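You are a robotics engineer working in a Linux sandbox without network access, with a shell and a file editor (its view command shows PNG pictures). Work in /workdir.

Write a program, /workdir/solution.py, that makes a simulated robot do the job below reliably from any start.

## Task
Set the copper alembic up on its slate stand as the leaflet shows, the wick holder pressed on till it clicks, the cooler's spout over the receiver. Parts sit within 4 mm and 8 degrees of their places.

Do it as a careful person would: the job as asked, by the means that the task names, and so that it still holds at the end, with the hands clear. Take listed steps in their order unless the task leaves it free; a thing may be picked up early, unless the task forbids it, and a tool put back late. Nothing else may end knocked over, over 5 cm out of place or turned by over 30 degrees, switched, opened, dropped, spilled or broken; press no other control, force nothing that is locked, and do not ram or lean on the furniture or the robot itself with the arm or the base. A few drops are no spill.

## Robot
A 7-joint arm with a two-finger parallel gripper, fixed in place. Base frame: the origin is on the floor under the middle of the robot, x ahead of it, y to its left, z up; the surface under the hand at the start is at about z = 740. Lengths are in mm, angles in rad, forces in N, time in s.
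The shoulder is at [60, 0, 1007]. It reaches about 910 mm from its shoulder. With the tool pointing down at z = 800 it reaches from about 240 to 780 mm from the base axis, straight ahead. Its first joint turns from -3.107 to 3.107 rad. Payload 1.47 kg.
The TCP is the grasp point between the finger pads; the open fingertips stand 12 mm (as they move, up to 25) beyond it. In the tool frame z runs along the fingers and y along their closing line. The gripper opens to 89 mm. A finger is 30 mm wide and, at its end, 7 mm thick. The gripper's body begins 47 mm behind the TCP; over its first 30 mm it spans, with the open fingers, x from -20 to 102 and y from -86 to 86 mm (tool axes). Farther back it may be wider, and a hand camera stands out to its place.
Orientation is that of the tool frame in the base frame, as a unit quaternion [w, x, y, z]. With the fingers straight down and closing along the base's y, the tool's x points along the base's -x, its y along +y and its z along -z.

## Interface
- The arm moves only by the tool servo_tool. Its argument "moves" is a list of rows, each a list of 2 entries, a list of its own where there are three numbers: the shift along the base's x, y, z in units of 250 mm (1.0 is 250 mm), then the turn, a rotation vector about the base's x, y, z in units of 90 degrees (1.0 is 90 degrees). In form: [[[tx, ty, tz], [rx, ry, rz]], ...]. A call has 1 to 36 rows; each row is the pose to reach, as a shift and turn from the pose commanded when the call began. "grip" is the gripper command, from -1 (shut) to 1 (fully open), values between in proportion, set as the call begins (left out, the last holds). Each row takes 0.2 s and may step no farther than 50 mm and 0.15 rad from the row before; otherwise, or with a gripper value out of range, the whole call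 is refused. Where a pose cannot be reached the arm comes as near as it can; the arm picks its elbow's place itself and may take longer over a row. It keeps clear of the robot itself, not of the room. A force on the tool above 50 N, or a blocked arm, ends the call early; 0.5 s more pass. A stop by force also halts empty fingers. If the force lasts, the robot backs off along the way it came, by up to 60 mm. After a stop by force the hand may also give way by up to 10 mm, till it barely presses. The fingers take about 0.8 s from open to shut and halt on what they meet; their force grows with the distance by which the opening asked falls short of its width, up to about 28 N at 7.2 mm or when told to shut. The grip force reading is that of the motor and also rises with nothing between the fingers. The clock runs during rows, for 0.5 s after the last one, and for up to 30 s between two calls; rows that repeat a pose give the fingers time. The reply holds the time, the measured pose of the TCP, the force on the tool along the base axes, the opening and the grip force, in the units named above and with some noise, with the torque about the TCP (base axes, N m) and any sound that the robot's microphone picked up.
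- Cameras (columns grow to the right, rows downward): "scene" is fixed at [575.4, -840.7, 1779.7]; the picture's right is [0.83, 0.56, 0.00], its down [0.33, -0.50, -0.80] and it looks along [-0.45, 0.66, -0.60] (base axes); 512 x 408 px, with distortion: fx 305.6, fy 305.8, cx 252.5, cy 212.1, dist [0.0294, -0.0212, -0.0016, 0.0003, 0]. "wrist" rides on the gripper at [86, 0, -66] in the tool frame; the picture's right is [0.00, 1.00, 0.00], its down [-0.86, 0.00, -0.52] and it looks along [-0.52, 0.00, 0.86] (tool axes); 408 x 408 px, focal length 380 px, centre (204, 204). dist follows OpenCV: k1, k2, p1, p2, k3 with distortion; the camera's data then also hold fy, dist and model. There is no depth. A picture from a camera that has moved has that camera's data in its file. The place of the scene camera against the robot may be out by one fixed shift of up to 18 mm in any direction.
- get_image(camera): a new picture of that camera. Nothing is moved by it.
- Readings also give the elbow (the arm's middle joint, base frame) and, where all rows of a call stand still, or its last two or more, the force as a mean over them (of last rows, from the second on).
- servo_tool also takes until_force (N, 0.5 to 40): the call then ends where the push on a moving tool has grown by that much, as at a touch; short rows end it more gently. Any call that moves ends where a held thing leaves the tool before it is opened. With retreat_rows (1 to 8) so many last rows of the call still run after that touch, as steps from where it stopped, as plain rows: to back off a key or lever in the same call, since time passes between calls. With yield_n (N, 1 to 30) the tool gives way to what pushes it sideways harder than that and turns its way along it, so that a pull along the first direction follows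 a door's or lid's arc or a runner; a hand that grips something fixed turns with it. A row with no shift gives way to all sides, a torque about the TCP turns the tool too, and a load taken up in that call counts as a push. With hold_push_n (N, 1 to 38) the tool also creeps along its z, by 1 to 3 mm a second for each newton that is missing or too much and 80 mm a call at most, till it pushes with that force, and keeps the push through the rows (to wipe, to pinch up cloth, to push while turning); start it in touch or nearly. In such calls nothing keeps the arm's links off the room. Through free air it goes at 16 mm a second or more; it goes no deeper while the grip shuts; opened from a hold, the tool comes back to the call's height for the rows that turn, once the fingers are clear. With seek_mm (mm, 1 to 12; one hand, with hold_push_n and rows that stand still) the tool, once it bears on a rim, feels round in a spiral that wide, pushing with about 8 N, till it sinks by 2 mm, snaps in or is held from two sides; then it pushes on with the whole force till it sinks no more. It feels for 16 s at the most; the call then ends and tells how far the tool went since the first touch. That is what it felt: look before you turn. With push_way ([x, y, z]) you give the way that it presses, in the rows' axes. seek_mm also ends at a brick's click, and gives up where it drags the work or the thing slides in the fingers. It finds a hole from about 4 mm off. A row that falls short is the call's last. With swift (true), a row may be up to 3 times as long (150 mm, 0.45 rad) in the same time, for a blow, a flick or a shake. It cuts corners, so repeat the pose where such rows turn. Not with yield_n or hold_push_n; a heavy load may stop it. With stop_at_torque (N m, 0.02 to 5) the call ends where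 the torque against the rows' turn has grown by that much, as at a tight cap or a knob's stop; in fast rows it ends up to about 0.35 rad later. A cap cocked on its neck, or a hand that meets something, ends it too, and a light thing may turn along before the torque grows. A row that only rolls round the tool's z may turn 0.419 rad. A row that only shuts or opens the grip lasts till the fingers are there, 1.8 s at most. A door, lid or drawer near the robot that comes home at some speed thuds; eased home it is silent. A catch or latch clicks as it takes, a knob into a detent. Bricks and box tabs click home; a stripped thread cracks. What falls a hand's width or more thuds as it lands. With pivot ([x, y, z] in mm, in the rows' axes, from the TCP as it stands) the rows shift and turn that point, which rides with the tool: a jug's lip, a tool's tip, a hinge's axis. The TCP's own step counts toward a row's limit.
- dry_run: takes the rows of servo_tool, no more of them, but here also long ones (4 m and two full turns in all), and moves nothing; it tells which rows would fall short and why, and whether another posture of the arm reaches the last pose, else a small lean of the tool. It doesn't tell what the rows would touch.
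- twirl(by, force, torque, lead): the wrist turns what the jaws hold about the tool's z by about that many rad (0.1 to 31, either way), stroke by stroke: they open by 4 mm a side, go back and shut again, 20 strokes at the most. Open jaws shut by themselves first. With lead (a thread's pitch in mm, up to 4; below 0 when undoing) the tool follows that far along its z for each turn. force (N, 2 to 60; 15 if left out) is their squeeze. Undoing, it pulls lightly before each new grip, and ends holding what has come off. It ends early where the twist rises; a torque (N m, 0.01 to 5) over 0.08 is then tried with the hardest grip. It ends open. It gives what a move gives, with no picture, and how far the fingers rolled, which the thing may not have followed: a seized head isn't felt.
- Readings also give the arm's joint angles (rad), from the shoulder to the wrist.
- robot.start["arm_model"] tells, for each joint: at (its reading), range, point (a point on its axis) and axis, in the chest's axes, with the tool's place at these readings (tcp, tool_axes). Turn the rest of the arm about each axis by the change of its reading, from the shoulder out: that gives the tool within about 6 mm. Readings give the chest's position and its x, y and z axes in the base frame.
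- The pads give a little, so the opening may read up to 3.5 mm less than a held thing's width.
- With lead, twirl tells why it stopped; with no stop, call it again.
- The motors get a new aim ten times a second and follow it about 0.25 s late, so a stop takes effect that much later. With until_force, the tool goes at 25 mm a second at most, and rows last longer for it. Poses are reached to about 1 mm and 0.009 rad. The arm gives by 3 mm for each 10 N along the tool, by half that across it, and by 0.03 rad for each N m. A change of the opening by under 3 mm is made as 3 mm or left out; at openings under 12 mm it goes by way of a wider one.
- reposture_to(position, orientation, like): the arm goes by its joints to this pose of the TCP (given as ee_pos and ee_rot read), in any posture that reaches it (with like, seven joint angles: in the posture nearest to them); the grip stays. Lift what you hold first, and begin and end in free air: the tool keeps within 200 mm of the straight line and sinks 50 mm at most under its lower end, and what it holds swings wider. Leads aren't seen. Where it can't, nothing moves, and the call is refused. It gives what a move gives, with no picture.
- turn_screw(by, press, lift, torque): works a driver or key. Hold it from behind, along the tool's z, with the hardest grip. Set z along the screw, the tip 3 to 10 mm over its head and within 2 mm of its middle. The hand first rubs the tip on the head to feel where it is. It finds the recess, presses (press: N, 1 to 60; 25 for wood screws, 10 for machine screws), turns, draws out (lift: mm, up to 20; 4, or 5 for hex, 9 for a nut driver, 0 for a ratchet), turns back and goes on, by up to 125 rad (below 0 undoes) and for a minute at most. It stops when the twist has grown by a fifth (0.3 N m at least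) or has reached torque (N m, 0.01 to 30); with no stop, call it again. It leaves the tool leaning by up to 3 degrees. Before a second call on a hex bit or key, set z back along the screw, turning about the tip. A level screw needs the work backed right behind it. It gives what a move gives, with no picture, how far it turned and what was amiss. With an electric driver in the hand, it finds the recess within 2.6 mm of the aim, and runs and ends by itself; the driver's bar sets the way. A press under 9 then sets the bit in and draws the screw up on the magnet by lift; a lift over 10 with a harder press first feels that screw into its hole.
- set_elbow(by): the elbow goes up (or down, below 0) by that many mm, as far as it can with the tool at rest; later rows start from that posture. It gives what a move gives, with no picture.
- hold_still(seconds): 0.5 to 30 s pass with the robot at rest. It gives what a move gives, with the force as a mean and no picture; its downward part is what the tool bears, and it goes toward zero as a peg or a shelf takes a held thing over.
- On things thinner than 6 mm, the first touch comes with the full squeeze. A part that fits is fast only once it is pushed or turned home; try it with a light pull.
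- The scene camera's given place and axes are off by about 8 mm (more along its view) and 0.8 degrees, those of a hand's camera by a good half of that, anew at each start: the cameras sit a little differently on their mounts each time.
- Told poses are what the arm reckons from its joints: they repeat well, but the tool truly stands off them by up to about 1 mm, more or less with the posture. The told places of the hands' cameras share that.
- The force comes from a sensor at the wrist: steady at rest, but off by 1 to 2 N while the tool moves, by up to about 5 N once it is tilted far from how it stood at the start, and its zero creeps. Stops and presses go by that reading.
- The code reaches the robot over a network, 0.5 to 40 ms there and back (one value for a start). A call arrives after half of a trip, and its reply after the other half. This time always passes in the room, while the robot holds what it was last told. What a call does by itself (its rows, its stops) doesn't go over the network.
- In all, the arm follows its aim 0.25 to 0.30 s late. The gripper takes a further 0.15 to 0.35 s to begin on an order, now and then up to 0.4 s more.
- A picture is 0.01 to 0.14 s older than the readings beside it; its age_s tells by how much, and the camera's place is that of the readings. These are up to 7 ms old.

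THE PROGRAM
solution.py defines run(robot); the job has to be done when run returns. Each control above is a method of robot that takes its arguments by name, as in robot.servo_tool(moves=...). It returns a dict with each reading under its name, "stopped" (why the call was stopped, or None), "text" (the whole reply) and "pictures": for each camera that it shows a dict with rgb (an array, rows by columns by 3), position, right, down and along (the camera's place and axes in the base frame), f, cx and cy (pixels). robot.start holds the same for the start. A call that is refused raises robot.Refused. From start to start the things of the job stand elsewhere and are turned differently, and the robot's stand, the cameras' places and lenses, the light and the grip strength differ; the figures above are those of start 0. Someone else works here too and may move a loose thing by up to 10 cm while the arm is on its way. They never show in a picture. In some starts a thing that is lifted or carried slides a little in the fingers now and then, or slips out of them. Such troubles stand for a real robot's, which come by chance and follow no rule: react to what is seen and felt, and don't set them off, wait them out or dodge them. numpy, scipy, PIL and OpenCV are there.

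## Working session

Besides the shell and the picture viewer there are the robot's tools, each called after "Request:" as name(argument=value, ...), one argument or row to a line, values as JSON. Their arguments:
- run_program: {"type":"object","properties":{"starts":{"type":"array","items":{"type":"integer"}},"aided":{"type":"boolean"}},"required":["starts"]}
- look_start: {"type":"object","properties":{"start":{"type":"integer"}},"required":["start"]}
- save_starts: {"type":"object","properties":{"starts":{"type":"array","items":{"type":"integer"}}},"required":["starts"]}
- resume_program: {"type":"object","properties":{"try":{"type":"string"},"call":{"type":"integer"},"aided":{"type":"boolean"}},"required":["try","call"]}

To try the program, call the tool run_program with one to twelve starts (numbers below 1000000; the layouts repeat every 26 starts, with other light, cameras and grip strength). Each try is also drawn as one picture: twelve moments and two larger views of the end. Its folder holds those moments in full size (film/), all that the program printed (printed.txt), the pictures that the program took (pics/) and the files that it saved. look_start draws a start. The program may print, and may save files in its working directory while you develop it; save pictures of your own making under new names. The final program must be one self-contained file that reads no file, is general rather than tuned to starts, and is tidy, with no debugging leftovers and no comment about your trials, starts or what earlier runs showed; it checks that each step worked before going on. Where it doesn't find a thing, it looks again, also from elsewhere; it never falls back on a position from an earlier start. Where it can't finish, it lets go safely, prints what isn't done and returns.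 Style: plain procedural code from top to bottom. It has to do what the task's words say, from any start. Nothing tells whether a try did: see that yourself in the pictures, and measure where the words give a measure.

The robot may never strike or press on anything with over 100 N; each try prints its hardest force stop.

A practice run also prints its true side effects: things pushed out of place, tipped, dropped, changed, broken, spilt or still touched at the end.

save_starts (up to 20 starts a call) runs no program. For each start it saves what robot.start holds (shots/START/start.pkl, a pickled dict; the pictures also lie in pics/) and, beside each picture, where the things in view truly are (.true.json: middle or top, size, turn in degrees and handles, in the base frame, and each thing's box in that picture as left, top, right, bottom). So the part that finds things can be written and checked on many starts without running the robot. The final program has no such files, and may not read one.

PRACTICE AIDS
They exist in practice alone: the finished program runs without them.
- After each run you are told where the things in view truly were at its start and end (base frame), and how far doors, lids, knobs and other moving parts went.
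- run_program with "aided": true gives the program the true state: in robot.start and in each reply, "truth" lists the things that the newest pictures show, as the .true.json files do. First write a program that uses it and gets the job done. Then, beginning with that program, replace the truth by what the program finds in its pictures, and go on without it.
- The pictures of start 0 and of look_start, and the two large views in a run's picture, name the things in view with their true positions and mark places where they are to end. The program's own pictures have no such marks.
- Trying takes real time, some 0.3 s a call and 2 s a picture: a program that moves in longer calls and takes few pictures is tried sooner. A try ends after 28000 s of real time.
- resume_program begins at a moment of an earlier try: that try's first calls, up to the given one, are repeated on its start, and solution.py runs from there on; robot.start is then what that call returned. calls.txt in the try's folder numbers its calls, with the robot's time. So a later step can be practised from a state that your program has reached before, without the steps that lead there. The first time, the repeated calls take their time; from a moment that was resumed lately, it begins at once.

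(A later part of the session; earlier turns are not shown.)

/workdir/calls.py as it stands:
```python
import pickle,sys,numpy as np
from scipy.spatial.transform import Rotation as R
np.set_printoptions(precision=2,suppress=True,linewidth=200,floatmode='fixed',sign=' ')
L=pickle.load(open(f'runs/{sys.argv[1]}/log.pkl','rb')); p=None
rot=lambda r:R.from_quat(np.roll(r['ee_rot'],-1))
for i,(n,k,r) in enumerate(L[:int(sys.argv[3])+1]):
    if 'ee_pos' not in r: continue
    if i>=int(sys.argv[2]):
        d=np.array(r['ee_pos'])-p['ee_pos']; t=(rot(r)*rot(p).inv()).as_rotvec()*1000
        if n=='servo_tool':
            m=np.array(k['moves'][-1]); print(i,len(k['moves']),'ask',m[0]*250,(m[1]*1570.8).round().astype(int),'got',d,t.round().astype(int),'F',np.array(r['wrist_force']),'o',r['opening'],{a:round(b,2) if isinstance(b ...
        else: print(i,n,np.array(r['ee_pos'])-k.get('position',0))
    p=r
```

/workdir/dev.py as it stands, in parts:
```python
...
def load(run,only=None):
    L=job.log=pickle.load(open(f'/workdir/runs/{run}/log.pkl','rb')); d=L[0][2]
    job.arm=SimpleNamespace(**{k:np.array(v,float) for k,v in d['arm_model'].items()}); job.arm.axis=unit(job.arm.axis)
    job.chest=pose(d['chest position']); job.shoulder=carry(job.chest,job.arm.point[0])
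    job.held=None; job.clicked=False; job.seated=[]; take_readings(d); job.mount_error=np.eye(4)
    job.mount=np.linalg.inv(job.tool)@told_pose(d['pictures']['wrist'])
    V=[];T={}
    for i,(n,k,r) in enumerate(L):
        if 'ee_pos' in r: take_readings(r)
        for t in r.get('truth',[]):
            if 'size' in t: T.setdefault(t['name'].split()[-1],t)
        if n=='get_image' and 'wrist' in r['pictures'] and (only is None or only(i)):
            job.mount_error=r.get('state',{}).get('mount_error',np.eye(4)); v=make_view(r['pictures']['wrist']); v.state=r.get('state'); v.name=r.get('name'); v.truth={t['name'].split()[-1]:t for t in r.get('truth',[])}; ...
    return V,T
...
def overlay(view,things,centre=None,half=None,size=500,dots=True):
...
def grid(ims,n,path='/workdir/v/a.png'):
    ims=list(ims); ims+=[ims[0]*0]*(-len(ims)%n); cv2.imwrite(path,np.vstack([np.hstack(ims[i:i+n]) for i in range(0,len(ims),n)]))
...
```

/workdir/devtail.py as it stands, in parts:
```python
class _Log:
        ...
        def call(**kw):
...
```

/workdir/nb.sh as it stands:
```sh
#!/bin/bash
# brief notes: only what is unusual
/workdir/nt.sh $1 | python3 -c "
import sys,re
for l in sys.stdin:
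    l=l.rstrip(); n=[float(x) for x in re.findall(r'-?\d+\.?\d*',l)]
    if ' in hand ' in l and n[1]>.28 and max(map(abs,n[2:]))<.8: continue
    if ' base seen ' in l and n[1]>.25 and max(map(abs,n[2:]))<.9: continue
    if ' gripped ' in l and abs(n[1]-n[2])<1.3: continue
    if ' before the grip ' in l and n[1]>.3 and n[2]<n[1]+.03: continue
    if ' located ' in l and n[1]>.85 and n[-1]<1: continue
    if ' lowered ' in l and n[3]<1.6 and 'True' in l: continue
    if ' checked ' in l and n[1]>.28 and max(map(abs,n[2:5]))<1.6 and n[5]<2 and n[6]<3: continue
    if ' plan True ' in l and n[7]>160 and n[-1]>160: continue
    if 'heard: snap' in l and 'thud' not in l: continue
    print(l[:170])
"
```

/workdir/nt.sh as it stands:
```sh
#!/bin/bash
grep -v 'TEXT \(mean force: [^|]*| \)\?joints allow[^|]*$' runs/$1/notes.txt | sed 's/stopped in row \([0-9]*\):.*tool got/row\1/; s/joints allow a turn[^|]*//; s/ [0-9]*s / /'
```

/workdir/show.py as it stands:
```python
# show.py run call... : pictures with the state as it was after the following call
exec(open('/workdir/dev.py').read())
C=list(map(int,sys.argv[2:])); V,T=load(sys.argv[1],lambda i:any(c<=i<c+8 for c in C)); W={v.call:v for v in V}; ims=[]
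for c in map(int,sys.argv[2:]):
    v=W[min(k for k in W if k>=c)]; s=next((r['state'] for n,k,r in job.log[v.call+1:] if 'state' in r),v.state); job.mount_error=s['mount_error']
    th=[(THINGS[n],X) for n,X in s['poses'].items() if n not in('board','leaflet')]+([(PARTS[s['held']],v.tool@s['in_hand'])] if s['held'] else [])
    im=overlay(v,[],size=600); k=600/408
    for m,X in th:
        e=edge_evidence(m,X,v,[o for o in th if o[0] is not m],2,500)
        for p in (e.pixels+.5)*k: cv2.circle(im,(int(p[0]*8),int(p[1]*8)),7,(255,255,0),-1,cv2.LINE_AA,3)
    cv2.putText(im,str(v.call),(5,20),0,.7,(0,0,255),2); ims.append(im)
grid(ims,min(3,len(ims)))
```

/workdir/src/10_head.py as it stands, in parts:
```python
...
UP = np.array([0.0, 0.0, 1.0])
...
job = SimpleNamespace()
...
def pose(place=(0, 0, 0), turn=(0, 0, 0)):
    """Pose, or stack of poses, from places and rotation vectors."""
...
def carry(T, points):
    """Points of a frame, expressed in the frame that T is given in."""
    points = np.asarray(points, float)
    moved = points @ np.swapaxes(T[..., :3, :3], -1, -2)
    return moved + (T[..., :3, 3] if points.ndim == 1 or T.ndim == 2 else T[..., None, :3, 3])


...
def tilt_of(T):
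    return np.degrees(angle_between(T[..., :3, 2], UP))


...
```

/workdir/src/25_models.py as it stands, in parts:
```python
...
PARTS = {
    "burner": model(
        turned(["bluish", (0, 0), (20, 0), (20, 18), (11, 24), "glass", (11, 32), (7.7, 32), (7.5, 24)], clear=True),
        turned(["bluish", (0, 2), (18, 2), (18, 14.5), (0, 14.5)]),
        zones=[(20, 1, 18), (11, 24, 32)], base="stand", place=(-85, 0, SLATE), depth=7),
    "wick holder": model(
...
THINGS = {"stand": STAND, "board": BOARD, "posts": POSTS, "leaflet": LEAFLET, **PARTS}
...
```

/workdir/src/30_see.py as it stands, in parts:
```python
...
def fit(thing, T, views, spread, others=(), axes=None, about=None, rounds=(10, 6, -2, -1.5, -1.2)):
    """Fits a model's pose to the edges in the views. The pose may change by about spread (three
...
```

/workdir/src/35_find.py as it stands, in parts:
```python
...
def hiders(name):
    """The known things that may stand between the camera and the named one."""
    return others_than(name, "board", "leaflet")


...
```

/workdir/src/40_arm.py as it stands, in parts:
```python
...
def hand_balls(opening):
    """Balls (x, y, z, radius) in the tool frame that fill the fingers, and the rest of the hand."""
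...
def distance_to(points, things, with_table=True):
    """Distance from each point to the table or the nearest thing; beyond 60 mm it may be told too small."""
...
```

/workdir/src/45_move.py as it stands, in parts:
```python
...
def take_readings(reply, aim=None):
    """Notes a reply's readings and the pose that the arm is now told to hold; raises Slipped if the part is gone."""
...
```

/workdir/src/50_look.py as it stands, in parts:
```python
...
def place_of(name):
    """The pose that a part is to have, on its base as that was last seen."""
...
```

View /workdir/v/a.png

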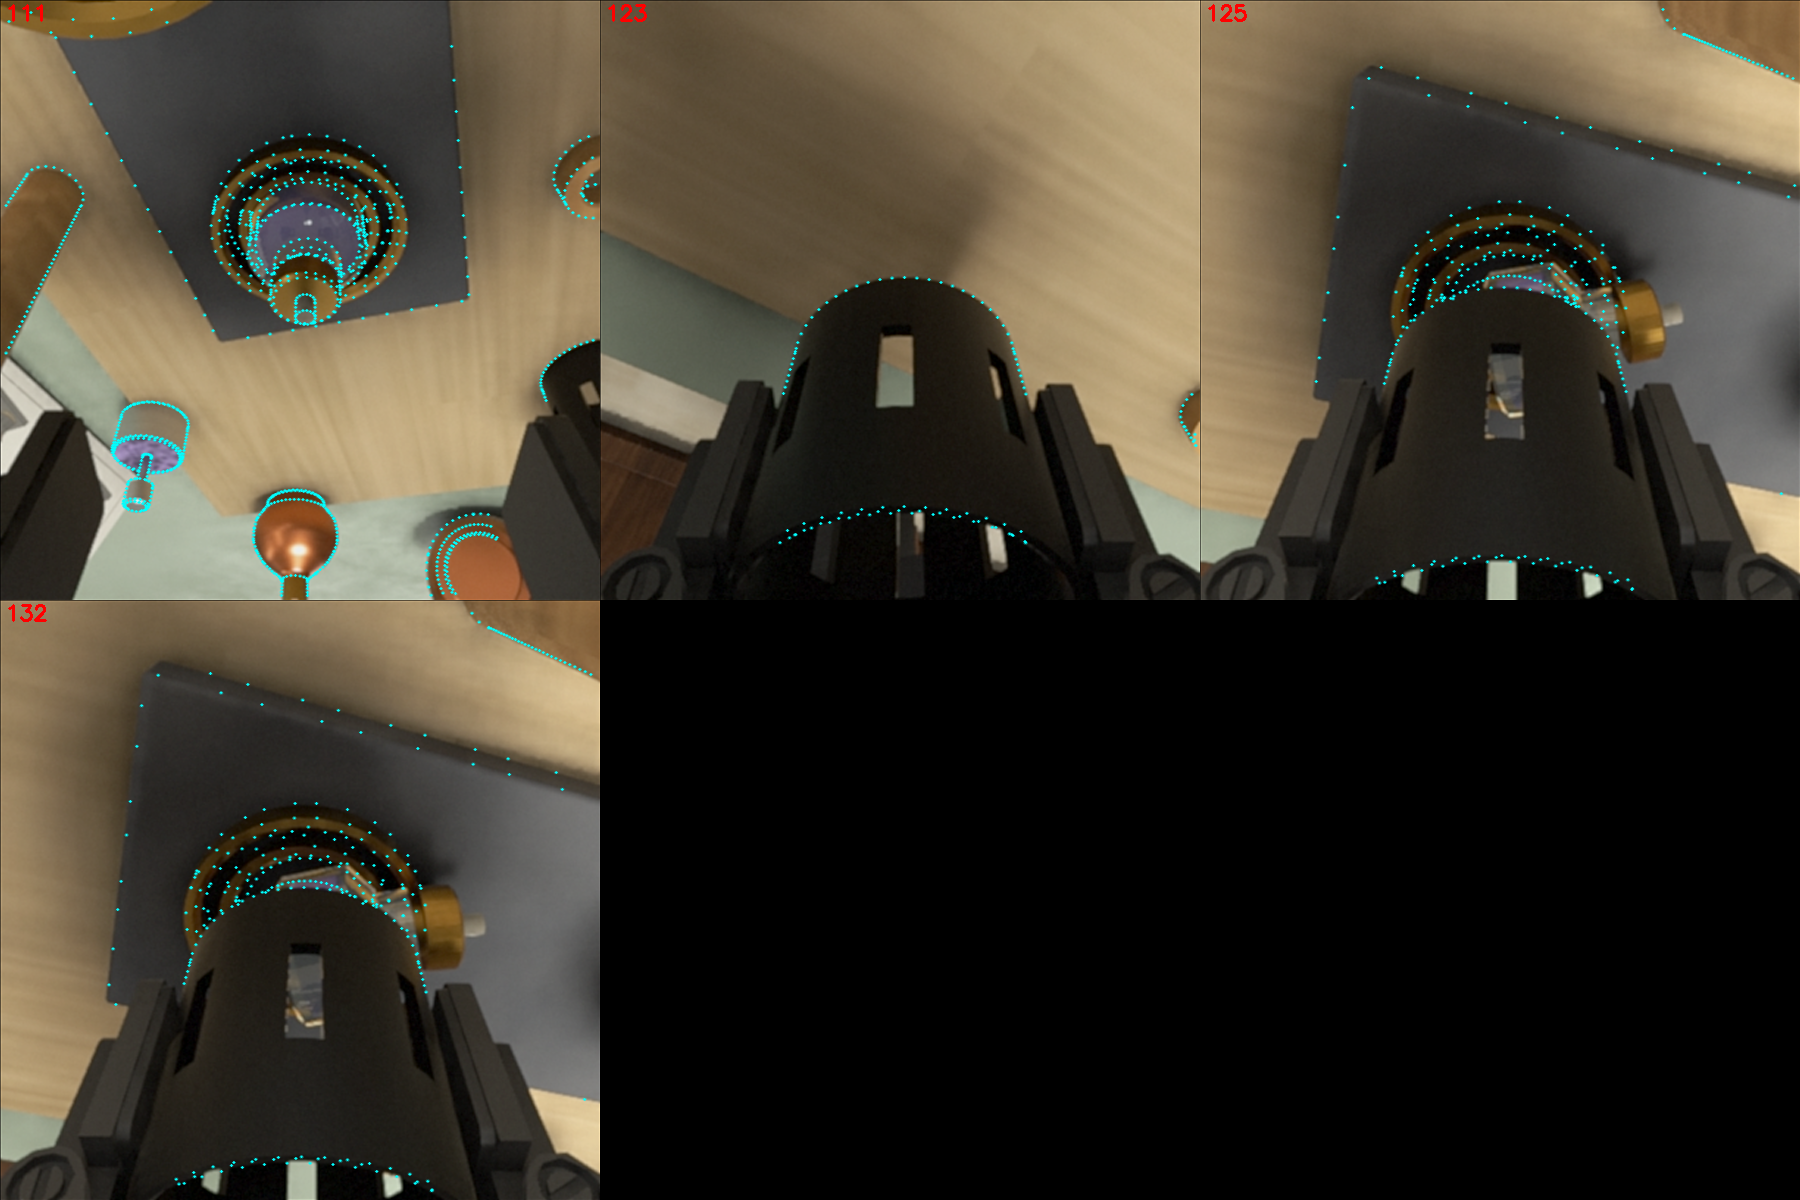

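```bash
cd /workdir && ./nt.sh 016_start2 | cut -c1-170 | sed -n 10,40p; for s in 5 8 14; do echo "=== $s"; ./nb.sh 016_start$s | grep -v "stove\|burner\|holder\|pressed" | cut -c1-150; done
```

```text
71 burner checked 0.34 [0.35 0.11 0.76] 0.28 0
77 wick holder located 1.18 <[571.6 222.5 752.3] t0.0>
77 wick holder plan True 2.25 22 17 <[571.6 222.5 785.7] t168.7> <[-0.03 -0.01 33.5] t168.7>
80 wick holder before the grip 0.46 0.46 <[571.6 222.5 752.3] t0.0>
83 wick holder gripped 22.1 22 [0.30 0.10 0.50]
85 wick holder in hand 0.49 [0.05 -0.01 0.10] [-0.01 0.01 0.00]
89 wick holder in hand 0.46 [-0.00 0.05 0.05] [-0.00 0.01 0.00]
89 wick holder base seen 0.36 [-0.12 0.02 0.01]
93 wick holder lowered True [1.10 0.38 7.0] [0.60 -0.30 1.50] [0.10 -0.30 0.10]
94 wick holder bore [0.90 0.48 6.3] [0.04 0.04 -0.01] [0.30 -0.70 5.2]
95 wick holder bore [1.00 0.48 6.2] [0.04 0.04 -0.01] [0.40 -0.60 5.5]
96 pressed 10 [0.20 0.20 -0.70] [-0.80 -0.50 9.7]
97 pressed 16 [0.00 0.20 -0.90] [-0.30 -0.30 15.4]
98 pressed 22 [-0.20 0.40 -1.50] [-1.00 -1.70 21.6]
99 pressed 28 [-1.10 -0.60 -8.3] [-0.40 -1.60 27.3]
105 fingertips [-0.12 0.30 6.4]
111 wick holder checked 0.29 [-1.08 -1.84 3.03] 1.63 0
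117 wick holder located 0.54 <[377.3 439.5 798.1] t2.8>
123 wick holder searched None
123 TROUBLE the wick holder isn't to be found
169 burner checked 0.30 [0.15 0.36 1.33] 0.23 0
214 surveyed [burner] [wick holder]
214 TROUBLE the wick holder isn't to be found
260 burner checked 0.30 [0.00 0.52 0.76] 0.21 0
306 surveyed [burner] [wick holder]
306 TROUBLE the wick holder isn't to be found
352 burner checked 0.31 [0.21 0.65 0.90] 0.23 0
397 surveyed [burner] [wick holder]
397 TROUBLE the wick holder isn't to be found
=== 5
42 surveyed [] []
171 column located 0.95 <[268.0 702.0 763.0] t90.8>
171 column plan False 0.41 46 17 <[287.2 725.4 779.4] t169.5> <[-10.7 -13.0 30.0] t78.8>
193 column located 0.98 <[-0.44 646.9 764.4] t91.8>
193 column plan True 2.93 46 17 <[36.2 619.3 775.1] t133.2> <[-9.8 7.1 45.5] t135.0>
208 column base seen 0.40 [1.01 -0.30 0.03]
213 column bore [0.33 0.13 0.73] [-0.11 -0.41 -0.09] [-0.20 -0.80 3.00]
316 cooler gripped 56.4 58 [0.10 -0.10 0.50]
=== 8
42 surveyed [] []
173 boiler bore [-0.20 0.53 1.34] [0.01 -0.02 0.10] [0.30 0.80 0.20]
281 receiver gripped 34.5 36 [0.70 0.50 -0.50]
283 receiver in hand 0.40 [-1.33 -0.20 0.76] [0.01 -4.40 -0.01]
290 receiver bore [0.33 -0.18 1.38] [-0.15 -0.17 -0.02] [0.10 0.10 3.80]
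309 cooler gripped 55.9 58 [0.90 -0.10 -0.30]
333 coil located 0.92 <[609.8 126.3 764.1] t91.0>
333 coil plan True 5.5 16 17 <[665.1 40.2 777.6] t126.8> <[-16.4 6.7 101.7] t135.0>
345 coil base seen 0.00 [0.00 0.00 0.00]
350 coil bore [-0.15 0.18 0.98] [0.03 0.10 -0.09] [0.40 -0.40 1.60]
358 coil checked 0.41 [1.89 -1.02 -0.18] 0.58 0
=== 14
43 surveyed [] []
104 fingertips [0.38 0.29 2.57]
218 boiler located 1.02 <[134.3 619.5 790.3] t105.4>
218 boiler plan False 6.1 46 17 <[68.0 670.2 780.2] t149.4> <[7.4 -10.6 83.1] t101.2>
224 boiler gripped 44.4 46 [-0.60 -0.10 0.00]
286 column bore [0.27 0.22 1.01] [-0.03 0.03 0.00] [0.30 -0.10 3.10]
444 pipe in hand 0.33 [-0.96 -0.73 -0.65] [0.42 -0.47 0.01]
```

```bash
cd /workdir && python3 calls.py 016_start2 92 107 | cut -c1-200; python3 calls.py 016_start14 94 107| cut -c1-200; cat > z.py <<'EOF'
# z.py run half name call... : zoomed pictures round a thing's place
exec(open('/workdir/dev.py').read())
run,half,name=sys.argv[1],float(sys.argv[2]),sys.argv[3].replace('_',' ')
C=list(map(int,sys.argv[4:])); V,T=load(run,lambda i:any(c<=i<c+8 for c in C)); W={v.call:v for v in V}; ims=[]
for c in C:
    v=W[min(k for k in W if k>=c)]; s=next((r['state'] for n,k,r in job.log[v.call+1:] if 'state' in r),v.state); job.mount_error=s['mount_error']
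    X=v.tool@s['in_hand'] if s['held']==name else s['poses'].get(name,v.state['poses'].get(name))
    if X is None: job.poses=s['poses']; X=place_of(name)
    im=overlay(v,[(THINGS[name],X)],carry(X,THINGS[name].middle),half,400)
    cv2.putText(im,str(v.call),(5,20),0,.7,(0,0,255),2); ims.append(im)
grid(ims,min(4,len(ims)))
EOF
python3 z.py 016_start2 35 wick_holder 108 111 113 117
```

```text
92 1 ask [ 0.33  0.04  0.00] [ 0  0  0] got [ 1.60  0.00 -0.20] [ 0  0  0] F [ 0.20  0.00 -0.10] o 22.1 {} 
93 13 ask [  0.00   0.00 -18.50] [ 0  0  0] got [ 0.10  0.40 -4.30] [ 0  0  0] F [ 0.60 -0.30  1.50] o 22.1 {'until_force': 3.5} STOP
94 11 ask [ 0.00  0.00  0.00] [ 0  0  0] got [-0.20  0.10 -0.70] [ 3 -1  0] F [ 0.30 -0.70  5.20] o 22.1 {'hold_push_n': 5.1, 'push_way': [0, 0, -1], 'yield_n': 1} 
95 11 ask [ 0.00  0.00  0.00] [ 0  0  0] got [ 0.10  0.00 -0.10] [ 0  0  0] F [ 0.40 -0.60  5.50] o 22.1 {'hold_push_n': 5.1, 'push_way': [0, 0, -1], 'yield_n': 1} 
96 11 ask [ 0.00  0.00  0.00] [ 0  0  0] got [ 0.20  0.20 -0.70] [ 4 -3  2] F [-0.80 -0.50  9.70] o 22.1 {'hold_push_n': 10.1, 'push_way': [0, 0, -1], 'yield_n': 1.0} 
97 11 ask [ 0.00  0.00  0.00] [ 0  0  0] got [-0.20  0.00 -0.20] [ 6 -4 -1] F [-0.30 -0.30 15.40] o 22.1 {'hold_push_n': 16.1, 'push_way': [0, 0, -1], 'yield_n': 1.6} 
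98 11 ask [ 0.00  0.00  0.00] [ 0  0  0] got [-0.20  0.20 -0.60] [ 3 -1 -2] F [-1.00 -1.70 21.60] o 22.1 {'hold_push_n': 22.1, 'push_way': [0, 0, -1], 'yield_n': 2.2} 
99 11 ask [ 0.00  0.00  0.00] [ 0  0  0] got [-0.90 -1.00 -6.80] [ 4 -4  0] F [-0.40 -1.60 27.30] o 21.8 {'hold_push_n': 28.1, 'push_way': [0, 0, -1], 'yield_n': 2.8} 
100 1 ask [ 0.00  0.00  8.16] [ 0  0  0] got [-0.30 -0.30  0.10] [ 0  0  0] F [  3.10   3.70  13.00] o 21.8 {} 
101 1 ask [ 0.00  0.00  0.00] [ 0  0  0] got [ 0.30  0.00  0.70] [-3  1  0] F [ 0.30  0.10  0.30] o 39.1 {'grip': -0.12} 
102 7 ask [  5.66   7.52  54.19] [ 0  0  0] got [  2.00   2.60  44.10] [-11  13   1] F [ 0.20 -0.20  0.20] o 39.1 {} 
103 reposture_to [-0.22 -0.20 -0.15]
104 1 ask [ 0.00  0.00  0.00] [ 0  0  0] got [ 0.00  0.00  0.10] [ 0  0  0] F [ 0.30  0.00  0.20] o 10.5 {'grip': -0.77} 
105 20 ask [  0.00   0.00 -40.00] [ 0  0  0] got [  0.10   0.50 -28.60] [ 0  0  0] F [ 0.50 -0.40  1.40] o 10.5 {'until_force': 3.5} STOP
106 4 ask [  0.00   0.00  28.60] [ 0  0  0] got [ 0.00 -0.50 28.50] [-1  2  0] F [ 0.30 -0.10  0.50] o 10.5 {} 
107 reposture_to [ 0.32  0.10  0.38]
94 13 ask [  0.00   0.00 -18.50] [ 0  0  0] got [-0.10  0.20 -5.90] [ 2  1  0] F [-0.70 -0.10  0.30] o 21.6 {'until_force': 3.5} STOP
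95 11 ask [ 0.00  0.00  0.00] [ 0  0  0] got [-0.70  1.80 -0.20] [ 4 -3  0] F [-1.10  0.40  4.50] o 21.6 {'hold_push_n': 5.0, 'push_way': [0, 0, -1], 'yield_n': 1} 
96 11 ask [ 0.00  0.00  0.00] [ 0  0  0] got [ 0.10  0.00 -0.70] [ 5 -2  0] F [-0.80 -0.20  9.50] o 21.6 {'hold_push_n': 10.0, 'push_way': [0, 0, -1], 'yield_n': 1.0} 
97 11 ask [ 0.00  0.00  0.00] [ 0  0  0] got [-0.30 -0.20 -0.30] [ 4 -7 -3] F [-0.10 -0.50 14.60] o 21.6 {'hold_push_n': 16.0, 'push_way': [0, 0, -1], 'yield_n': 1.6} 
98 11 ask [ 0.00  0.00  0.00] [ 0  0  0] got [-0.90 -0.90 -5.30] [ 4  0  3] F [-1.20 -0.90 20.90] o 21.6 {'hold_push_n': 22.0, 'push_way': [0, 0, -1], 'yield_n': 2.2} 
99 1 ask [ 0.00  0.00  6.27] [ 0  0  0] got [-0.10 -0.30  0.10] [ 0  0  0] F [  1.90   3.80  10.60] o 21.6 {} 
100 1 ask [ 0.00  0.00  0.00] [ 0  0  0] got [ 0.00 -0.20  0.00] [ 0  0  0] F [-0.20 -0.10  0.00] o 38.4 {'grip': -0.12} 
101 7 ask [-0.50 -0.98 54.99] [ 0  0  0] got [-3.40 -5.30 45.60] [-20  17  -2] F [-0.30 -0.10  0.00] o 38.4 {} 
102 reposture_to [-0.12  0.09  0.07]
103 1 ask [ 0.00  0.00  0.00] [ 0  0  0] got [ 0.00  0.00  0.00] [ 0  0 -2] F [ 0.00 -0.10  0.20] o 9.2 {'grip': -0.77} 
104 20 ask [  0.00   0.00 -40.00] [ 0  0  0] got [  0.50   0.20 -32.50] [ 3 -5  0] F [-0.10 -0.10  0.60] o 9.2 {'until_force': 3.5} STOP
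105 11 ask [ 0.00  0.00  0.00] [ 0  0  0] got [ 0.20  0.90 -1.90] [-3 -2  2] F [-1.30 -0.90 10.50] o 9.2 {'hold_push_n': 10.2, 'push_way': [0, 0, -1], 'yield_n': 1.0} 
106 5 ask [-0.77 -1.31 37.42] [-2  3 -2] got [-2.00 -3.40 31.00] [-10  10  -2] F [-0.30  0.00  0.20] o 9.2 {} 
107 reposture_to [ 0.28 -0.08  0.43]
```

View /workdir/v/a.png

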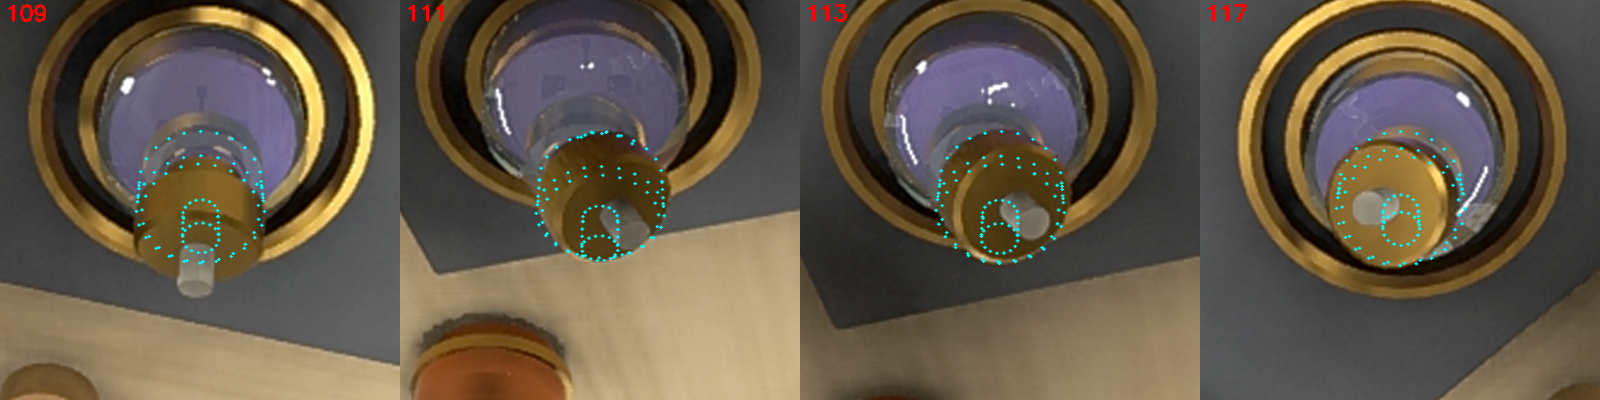

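```bash
cd /workdir && for d in runs/01[3-6]*; do echo "== $d"; grep "wick holder \(lowered\|bore\|plan\|base\|checked\)\|pressed\|snap\|fingertips" $d/notes.txt | sed 's/ [0-9]*s / /; s/wick holder //; s/plan True.*t\([0-9.]*\)>$/plan t\1/; s/TEXT.*heard/heard/' | cut -c1-75 | head -12 | cut -d' ' -f2- | tr '\n' ';'; echo; done
```

```text
== runs/013_start0

== runs/014_start0
plan t168.7;base seen 0.35 [0.06 -0.26 0.01];lowered True [0.57 -0.03 6.3] [0.10 -0.10 1.20] [-0.20 -0.10 -0.10];bore [0.57 0.57 5.7] [0.22 -0.20 -0.00] [0.00 -0.70 5.6];base seen 0.35 [0.19 -0.42 0.01];lowered True [0.73 0.82 6.5] [0.00 0.00 1.80] [-0.10 0.00 -0.10];bore [0.63 0.82 5.5] [-0.08 0.14 -0.02] [0.40 -0.40 5.8];bore [0.63 0.92 5.5] [-0.19 0.36 0.03] [-0.50 -1.10 4.90];base seen 0.35 [-0.06 -0.52 0.01];lowered True [-0.13 0.50 6.7] [-1.30 0.30 1.60] [-0.20 0.10 -0.20];bore [-0.83 1.00 5.3] [0.20 -0.09 0.02] [-2.30 -0.30 5.8];bore [-0.93 1.00 5.3] [0.26 -0.20 -0.03] [-0.20 0.20 3.70];
== runs/014_start25
plan t168.7;base seen 0.36 [-0.35 -0.09 0.01];lowered True [0.58 0.83 6.9] [0.00 -0.30 2.10] [0.30 -0.10 0.30];bore [0.38 0.73 5.9] [0.20 -0.22 -0.04] [0.40 -0.30 5.5];bore [0.28 0.73 5.9] [0.20 -0.22 -0.04] [0.40 -0.30 5.6];base seen 0.35 [-0.49 0.26 0.01];lowered True [0.71 1.47 6.5] [0.30 0.10 1.50] [0.40 0.10 0.00];bore [0.71 1.37 6.0] [-0.25 -0.30 -0.05] [-0.70 -0.40 5.0];base seen 0.34 [-0.58 0.49 0.00];lowered True [-0.35 0.74 7.3] [-0.40 1.00 1.60] [0.10 -0.10 0.10];bore [-0.55 1.24 6.1] [0.45 -0.12 0.05] [-0.10 1.50 5.0];bore [-0.45 1.24 6.0] [0.34 -0.18 -0.09] [-0.20 0.30 5.3];
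== runs/014_start9
plan t168.7;base seen 0.37 [-0.41 -0.03 0.00];lowered True [-0.45 0.31 7.1] [0.10 -0.10 1.20] [0.00 0.00 -0.50];bore [-0.45 0.41 6.0] [0.20 -0.19 0.01] [-0.20 0.40 4.20];bore [-0.45 0.41 6.0] [0.20 -0.19 0.01] [-0.10 0.30 4.10];base seen 0.37 [-0.88 -0.31 0.01];lowered True [0.22 0.39 7.0] [0.00 0.10 0.70] [0.30 -0.20 -0.10];bore [-0.08 0.09 6.1] [0.21 -0.20 0.00] [0.10 0.10 4.50];bore [-0.08 0.09 5.9] [0.21 -0.20 0.00] [0.00 0.20 4.50];base seen 0.37 [-1.00 -0.36 0.01];lowered True [0.51 0.42 6.7] [-0.50 -0.30 -0.30] [-0.20 -0.40 -0.30];bore [-1.39 0.92 5.9] [0.10 -0.25 0.14] [-1.00 -0.40 4.90];
== runs/015_start0
plan t168.7;base seen 0.35 [-0.23 -0.51 0.01];lowered True [0.23 0.35 7.2] [0.00 -0.20 1.10] [0.00 0.00 -0.10];bore [0.13 0.45 6.1] [0.29 -0.03 -0.05] [0.50 -0.60 5.6];bore [0.03 0.45 6.1] [0.29 -0.03 -0.05] [0.60 -0.70 5.6];pressed 10 [0.50 0.30 -1.70] [-0.40 -0.70 10.3];pressed 16 [0.50 0.60 -2.60] [-1.20 -0.90 15.1];heard: snap;pressed 22 [0.80 0.70 -7.0] [-0.50 -1.40 21.2];checked 0.46 [-0.29 0.58 0.21] 0.56 0;
== runs/015_start25
plan t168.7;base seen 0.36 [-0.22 -0.01 0.01];lowered True [0.19 0.21 6.2] [-0.10 -0.20 1.40] [0.10 0.10 0.30];bore [0.39 0.31 5.6] [0.04 -0.17 -0.15] [0.40 -0.60 5.2];pressed 10 [0.10 0.30 -0.90] [-0.10 -0.10 9.5];heard: snap;pressed 16 [0.40 0.60 -5.9] [-0.90 -1.30 16.3];checked 0.44 [-0.29 0.48 0.34] 1.21 0;
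== runs/015_start9
plan t168.7;base seen 0.37 [-0.00 -0.38 0.00];lowered True [0.51 0.16 7.1] [0.30 -0.20 1.60] [0.40 -0.10 -0.40];bore [0.61 0.16 6.4] [0.11 0.02 -0.00] [-0.80 -0.80 4.50];bore [0.61 0.26 6.4] [0.11 0.02 -0.00] [-0.50 -0.80 4.40];pressed 10 [0.00 0.50 -1.50] [-1.20 -1.30 9.3];heard: snap;pressed 16 [0.40 0.70 -5.8] [-0.70 -0.80 14.6];checked 0.47 [0.10 0.28 -0.04] 0.22 0;
== runs/016_start1
plan t168.7;base seen 0.38 [-0.50 0.00 0.01];lowered True [0.35 0.61 6.0] [-0.10 0.00 1.50] [0.30 0.10 0.10];bore [0.25 0.51 5.7] [0.06 -0.22 -0.00] [0.20 -0.20 5.9];pressed 10 [-0.10 0.10 -0.70] [0.00 -0.60 9.7];pressed 16 [0.00 -0.10 -0.90] [-1.10 -0.50 15.3];heard: snap;pressed 22 [0.40 -0.80 -6.3] [0.00 -0.60 20.8];checked 0.48 [0.35 -0.01 0.27] 0.05 0;checked 0.24 [-2.64 3.20 -0.34] 0.25 0;
== runs/016_start14
plan t180.0;base seen 0.33 [1.35 -1.67 0.01];lowered True [-0.18 -0.08 5.8] [-0.70 -0.10 0.30] [-0.20 0.00 0.00];bore [-0.88 1.72 5.6] [0.19 -0.14 0.26] [-1.10 0.40 4.50];pressed 10 [0.10 0.00 -0.70] [-0.80 -0.20 9.5];pressed 16 [-0.20 -0.20 -1.00] [-0.10 -0.50 14.6];pressed 22 [-1.10 -1.10 -6.3] [-1.20 -0.90 20.9];fingertips [0.38 0.29 2.57];heard: snap;pressed 10 [0.20 0.90 -1.90] [-1.30 -0.90 10.5];checked 0.42 [0.12 0.58 0.23] 0.17 0;
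== runs/016_start2
plan t168.7;base seen 0.36 [-0.12 0.02 0.01];lowered True [1.10 0.38 7.0] [0.60 -0.30 1.50] [0.10 -0.30 0.10];bore [0.90 0.48 6.3] [0.04 0.04 -0.01] [0.30 -0.70 5.2];bore [1.00 0.48 6.2] [0.04 0.04 -0.01] [0.40 -0.60 5.5];pressed 10 [0.20 0.20 -0.70] [-0.80 -0.50 9.7];pressed 16 [0.00 0.20 -0.90] [-0.30 -0.30 15.4];pressed 22 [-0.20 0.40 -1.50] [-1.00 -1.70 21.6];pressed 28 [-1.10 -0.60 -8.3] [-0.40 -1.60 27.3];fingertips [-0.12 0.30 6.4];checked 0.29 [-1.08 -1.84 3.03] 1.63 0;
== runs/016_start21
plan False 1.17 22 17 <[646.9 402.4 772.1] t170.6> <[-15.6 -13.4 17.3] t;plan False 0.95 22 17 <[639.7 396.1 770.9] t178.7> <[-14.4 -12.4 8.0] t9;lowered True [0.34 -0.35 0.06] [-0.40 0.40 0.50] [-0.40 0.30 -0.20];plan t146.2;base seen 0.30 [-0.22 -0.32 0.01];lowered True [-0.01 0.80 6.7] [-0.50 0.80 0.80] [-0.70 0.40 -0.50];bore [0.09 0.70 6.0] [-0.04 -0.07 0.05] [-0.60 1.00 4.90];pressed 10 [0.30 0.30 -2.10] [-1.90 -0.30 9.3];heard: snap;pressed 16 [1.00 0.50 -6.0] [-1.90 -0.30 15.5];checked 0.44 [0.28 0.41 -0.23] 0.11 0;checked 0.18 [2.33 0.71 8.4] 0.24 0;
== runs/016_start5
plan t168.7;base seen 0.32 [0.18 -0.41 0.01];lowered True [-0.22 0.21 6.3] [-0.20 -0.70 1.10] [0.30 -0.10 0.10];bore [-0.52 -0.09 5.3] [0.14 -0.16 0.17] [-0.20 -0.60 5.0];bore [-0.52 0.01 5.3] [0.14 -0.16 0.17] [-0.20 -0.60 4.90];pressed 10 [0.00 0.00 -1.90] [-0.50 -0.90 10.7];heard: snap;pressed 16 [0.20 0.10 -5.7] [0.50 -0.50 15.4];checked 0.43 [-0.17 0.12 0.57] 0.11 0;
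== runs/016_start8
plan t146.2;plan t146.2;base seen 0.22 [0.03 -0.66 0.01];lowered True [0.28 0.13 7.5] [0.10 0.30 1.40] [-0.30 0.40 0.30];bore [0.68 0.13 6.4] [0.00 -0.23 -0.11] [1.10 0.70 4.00];bore [0.58 0.13 6.4] [-0.05 -0.37 -0.13] [0.60 0.10 5.9];pressed 10 [-0.20 0.40 -0.70] [0.70 0.40 10.2];pressed 16 [-0.50 0.60 -2.70] [-0.80 -0.70 16.1];heard: snap;pressed 22 [-0.20 0.70 -6.9] [-0.40 -1.60 21.5];checked 0.41 [0.30 0.44 0.41] 0.15 0;grep: runs/013_start0/notes.txt: No such file or directory
```

```bash
cd /workdir && ./nt.sh 016_start21 | cut -c1-150 | sed -n 10,42p; ./nt.sh 016_start5 | cut -c1-150 | grep -A9 "column located" | head -12; ./nt.sh 016_start8 | grep "holder" | head -8 | cut -c1-150; cat > t2.py <<'EOF'
exec(open('/workdir/dev.py').read())
V,T=load('016_start2',lambda i:107<i<112)
s=job.log[111][2]['state']; job.poses=dict(s['poses']); job.poses.pop('wick holder',None)
place=place_of('wick holder'); th=PARTS['wick holder']
for sp,rounds in (([2,2,3.5,.05,.05,0],(10,6,-2,-1.5,-1.2)),([3,3,5,.2,.2,0],(24,12,6,-2,-1.5,-1.2)),([2,2,5,.12,.12,0],(20,12,6,-2,-1.5,-1.2)),([4,4,6,.25,.25,0],(30,16,8,5,-2,-1.5,-1.2))):
    X,su=fit(th,place,V,sp,hiders('wick holder'),rounds=rounds); print(su,X[:3,3]-place[:3,3],tilt_of(X))
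EOF
OMP_NUM_THREADS=1 python3 t2.py
```

```text
68 burner checked 0.34 [0.28 0.12 0.92] 0.30 0
80 wick holder located 0.97 <[633.3 390.6 752.1] t91.9>
80 wick holder plan False 1.17 22 17 <[646.9 402.4 772.1] t170.6> <[-15.6 -13.4 17.3] t78.8>
85 wick holder before the grip 0.38 0.38 <[633.3 390.6 752.1] t91.8>
87 wick holder at the grip row4 33.0 [-0.40 0.20 0.60]
96 wick holder located 0.94 <[633.4 390.5 752.1] t91.3>
96 wick holder plan False 0.95 22 17 <[639.7 396.1 770.9] t178.7> <[-14.4 -12.4 8.0] t90.0>
102 wick holder before the grip 0.40 0.40 <[633.4 390.4 752.0] t91.2>
105 wick holder gripped 21.7 22 [-0.40 0.00 0.10]
112 wick holder in hand 0.48 [-0.06 -0.28 -0.02] [0.00 0.02 -0.01]
115 wick holder lowered True [0.34 -0.35 0.06] [-0.40 0.40 0.50] [-0.40 0.30 -0.20]
125 wick holder located 0.98 <[687.3 -24.7 763.6] t90.4>
125 wick holder plan True 5.3 22 17 <[672.6 -6.5 785.7] t123.4> <[14.0 -17.2 23.2] t146.2>
129 wick holder before the grip 0.40 0.39 <[687.2 -24.6 763.6] t90.4>
132 wick holder gripped 21.7 22 [-0.60 0.50 0.40]
134 wick holder in hand 0.37 [-0.35 -0.26 -0.34] [-0.00 -0.05 0.02]
139 wick holder in hand 0.41 [-0.16 0.19 -0.18] [-0.01 -0.03 -0.00]
139 wick holder base seen 0.30 [-0.22 -0.32 0.01]
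143 wick holder lowered True [-0.01 0.80 6.7] [-0.50 0.80 0.80] [-0.70 0.40 -0.50]
144 wick holder bore [0.09 0.70 6.0] [-0.04 -0.07 0.05] [-0.60 1.00 4.90]
145 pressed 10 [0.30 0.30 -2.10] [-1.90 -0.30 9.3]
146 TEXT heard: snap
146 pressed 16 [1.00 0.50 -6.0] [-1.90 -0.30 15.5]
154 wick holder checked 0.44 [0.28 0.41 -0.23] 0.11 0
160 stove located 0.98 <[379.7 215.2 749.7] t18.5>
160 stove plan True 0.39 57.0 17 <[371.9 207.5 792.2] t172.8> <[2.13 2.11 43.9] t168.7>
163 stove before the grip 0.36 0.36 <[379.7 215.3 749.7] t18.5>
166 stove gripped 56.4 57.0 [-0.80 0.70 0.60]
168 stove in hand 0.40 [-0.25 -0.25 -0.15] [0.01 -0.01 -0.00]
170 stove in hand 0.44 [2.37 -0.23 -4.85] [0.30 2.37 -0.06]
170 stove base seen 0.36 [-0.25 0.75 0.00]
174 stove lowered True [-0.02 -0.04 33.5] [-0.70 0.70 -1.80] [-0.40 0.10 -2.10]
177 stove in hand 0.45 [0.14 -0.05 -0.08] [0.05 0.10 -0.01]
171 column located 0.95 <[268.0 702.0 763.0] t90.8>
171 column plan False 0.41 46 17 <[287.2 725.4 779.4] t169.5> <[-10.7 -13.0 30.0] t78.8>
174 column before the grip 0.44 0.43 <[267.9 701.9 763.5] t91.2>
177 column gripped 45.6 46 [0.10 -0.60 -0.10]
180 column in hand 0.44 [0.08 -0.05 -0.15] [-0.01 -0.15 0.03]
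183 column lowered True [-0.46 0.60 -0.44] [0.10 -0.40 0.50] [0.00 -0.20 -0.50]
193 column located 0.98 <[-0.44 646.9 764.4] t91.8>
193 column plan True 2.93 46 17 <[36.2 619.3 775.1] t133.2> <[-9.8 7.1 45.5] t135.0>
198 column before the grip 0.43 0.43 <[-0.52 646.9 764.4] t91.7>
201 column gripped 45.9 46 [0.40 -0.10 0.20]
203 column in hand 0.43 [0.39 0.10 0.44] [0.05 0.00 -0.05]
208 column in hand 0.45 [0.04 0.02 0.01] [0.01 0.01 -0.01]
75 wick holder located 0.96 <[269.5 390.0 762.0] t91.0>
75 wick holder plan True 5.6 22 17 <[281.4 369.7 783.8] t122.8> <[-11.9 18.7 23.2] t146.2>
79 wick holder before the grip 0.22 0.39 <[269.5 390.1 762.1] t91.0>
87 wick holder searched <[269.7 390.3 762.1] t91.3>
93 wick holder located 0.94 <[269.6 390.1 762.3] t91.4>
93 wick holder plan True 5.6 22 17 <[280.9 369.3 783.9] t122.4> <[-7.3 20.9 23.2] t146.2>
97 wick holder before the grip 0.38 0.39 <[269.6 390.2 762.3] t91.5>
100 wick holder gripped 21.6 22 [1.10 0.00 -0.60]
0.2750405967235565 [-2.11 -2.23  4.14] 1.2699104734084108
0.2860139310359955 [-3.85 -4.3   5.01] 24.756124912334414
0.26006144285202026 [-4.   -1.57  2.81] 13.408115742853832
0.417958527803421 [1.28 1.57 4.93] 23.81698071302221
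```

```bash
cd /workdir && python3 calls.py 016_start21 84 89 | cut -c1-200; python3 - <<'EOF'
import pickle
L=pickle.load(open('runs/016_start21/log.pkl','rb'))
print(L[87][2]['text'][:900])
EOF
python3 show.py 016_start21 85 102; cp v/a.png v/b.png;  python3 show.py 016_start8 79 97; python3 -c "
import cv2,numpy as np
cv2.imwrite('/workdir/v/a.png',cv2.resize(np.hstack([cv2.imread('/workdir/v/b.png'),cv2.imread('/workdir/v/a.png')]),None,fx=.75,fy=.75,interpolation=cv2.INTER_AREA))"
```

```text
84 1 ask [ 0.00  0.00  0.00] [ 0  0  0] got [ 0.00  0.00 -0.20] [ 0  0  0] F [-0.30  0.30 -0.20] o 38.8 {'grip': -0.12} 
86 2 ask [  2.38   2.01 -19.71] [ 1 -1 -1] got [  2.60   2.10 -19.90] [ 6 -4  0] F [-0.50 -0.30  0.40] o 38.8 {'until_force': 6} 
87 9 ask [  4.36   3.77 -34.52] [ 0  0  0] got [ 1.10  1.00 -1.90] [-3  1  0] F [-0.40  0.20  0.60] o 38.8 {'until_force': 6} STOP
88 5 ask [-6.85 -5.92 54.25] [ 0  0  0] got [-8.30 -6.60 54.20] [ 0  0 -2] F [-0.30  0.10 -0.10] o 38.8 {} 
89 reposture_to [-0.15  0.04  0.09]
clock: 144.3
ee_pos: [643.8, 399.2, 804.4]
ee_rot: [-0.027, 0.934, 0.347, 0.078]
wrist_force: [-0.4, 0.2, 0.6]
moment: [-0.06, -0.06, -0.01]
opening: 38.8
grasp_force: 0.1
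joint angles: [0.576, 0.887, 0.03, 1.243, -0.009, 0.848, -0.112]
elbow: [276.9, 142.9, 1151.0]
joints allow a turn about the tool's z of: [3.491, -3.316]
chest position: [0.1, -0.2, 1007.1]
chest axes: [[1.0, 0.0, 0.0], [0.0, 1.0, 0.0], [0.0, 0.0, 1.0]]
stopped in row 4: the force on the tool changed by as much as was asked; the commanded pose now lies on the row's line, as far along as the tool got
```

View /workdir/v/a.png

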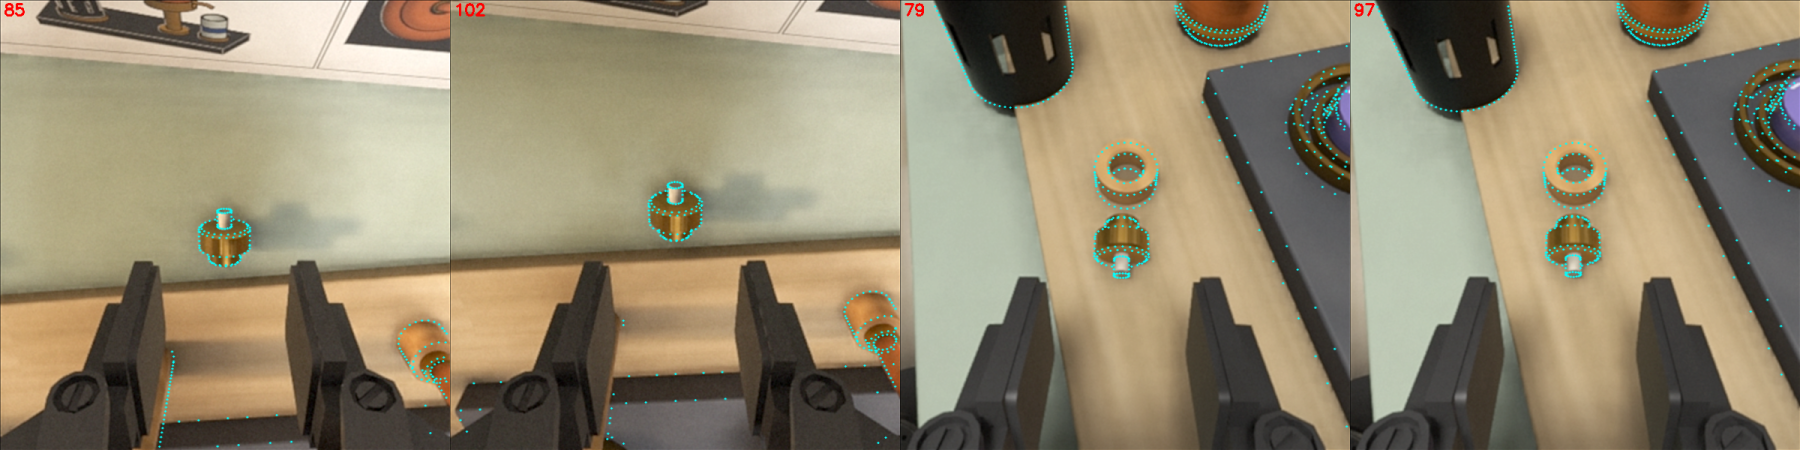

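```bash
cd /workdir && cat > t3.py <<'EOF'
exec(open('/workdir/dev.py').read())
V,T=load('016_start21',lambda i:False)
s=job.log[87][2]['state']; job.poses=dict(s['poses']); job.table=s['table']
take_readings(job.log[86][2]); t0=job.tool
f,b=hand_balls(38.8); balls=np.r_[f,b]
for d in (0,6,10,14,18,25,35):
    t=t0@pose(d*UP); out=[]
    for n in ('pipe','posts','stand','burner'):
        g=distance_to(carry(t,balls[:,:3]),[(THINGS[n],job.poses[n])],False)-balls[:,3]; out.append((n,round(g.min(),1),balls[g.argmin()].round().tolist()))
    print(d,out[:3])
P=carry(np.linalg.inv(t0@pose(12*UP))@job.poses['pipe'],PARTS['pipe'].pieces[0].centres[::6]); print(P.round())
EOF
OMP_NUM_THREADS=1 python3 t3.py; ls runs/016_start21/film | head -3
```

```text
0 [('pipe', np.float64(18.1), [0.0, -24.0, -80.0, 28.0]), ('posts', np.float64(28.7), [-11.0, -40.0, -58.0, 11.0]), ('stand', np.float64(63.1), [0.0, 0.0, -145.0, 43.0])]
6 [('pipe', np.float64(18.1), [0.0, -24.0, -80.0, 28.0]), ('posts', np.float64(26.5), [-11.0, -40.0, -58.0, 11.0]), ('stand', np.float64(63.6), [0.0, 0.0, -145.0, 43.0])]
10 [('pipe', np.float64(16.5), [0.0, -14.0, -110.0, 34.0]), ('posts', np.float64(25.8), [-11.0, -40.0, -58.0, 11.0]), ('stand', np.float64(64.0), [0.0, 0.0, -145.0, 43.0])]
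14 [('pipe', np.float64(14.9), [0.0, -14.0, -110.0, 34.0]), ('posts', np.float64(25.1), [-11.0, -40.0, -58.0, 11.0]), ('stand', np.float64(61.2), [0.0, 0.0, -248.0, 43.0])]
18 [('pipe', np.float64(13.6), [0.0, -14.0, -110.0, 34.0]), ('posts', np.float64(23.9), [0.0, -24.0, -80.0, 28.0]), ('stand', np.float64(58.0), [0.0, 0.0, -248.0, 43.0])]
25 [('pipe', np.float64(12.0), [0.0, -14.0, -110.0, 34.0]), ('posts', np.float64(21.0), [0.0, -24.0, -80.0, 28.0]), ('stand', np.float64(62.1), [0.0, 0.0, -180.0, 43.0])]
35 [('pipe', np.float64(11.3), [0.0, -14.0, -110.0, 34.0]), ('posts', np.float64(18.5), [0.0, -24.0, -80.0, 28.0]), ('stand', np.float64(63.1), [0.0, 0.0, -180.0, 43.0])]
[[-56. -37. -61.]
 [-54. -37. -73.]
 [-52. -34. -84.]
 [-51. -24. -89.]
 [-50. -12. -89.]
 [-49.  -0. -87.]
 [-50.  10. -81.]
 [-50.  21. -75.]
 [-50.  31. -69.]
 [-51.  42. -63.]
 [-51.  52. -57.]
 [-51.  62. -51.]
 [-51.  73. -45.]
 [-52.  83. -38.]
 [-52.  91. -30.]
 [-54.  92. -18.]
 [-56.  92.  -6.]
 [-58.  92.   6.]]
00_0s.png
01_49s.png
02_96s.png
```

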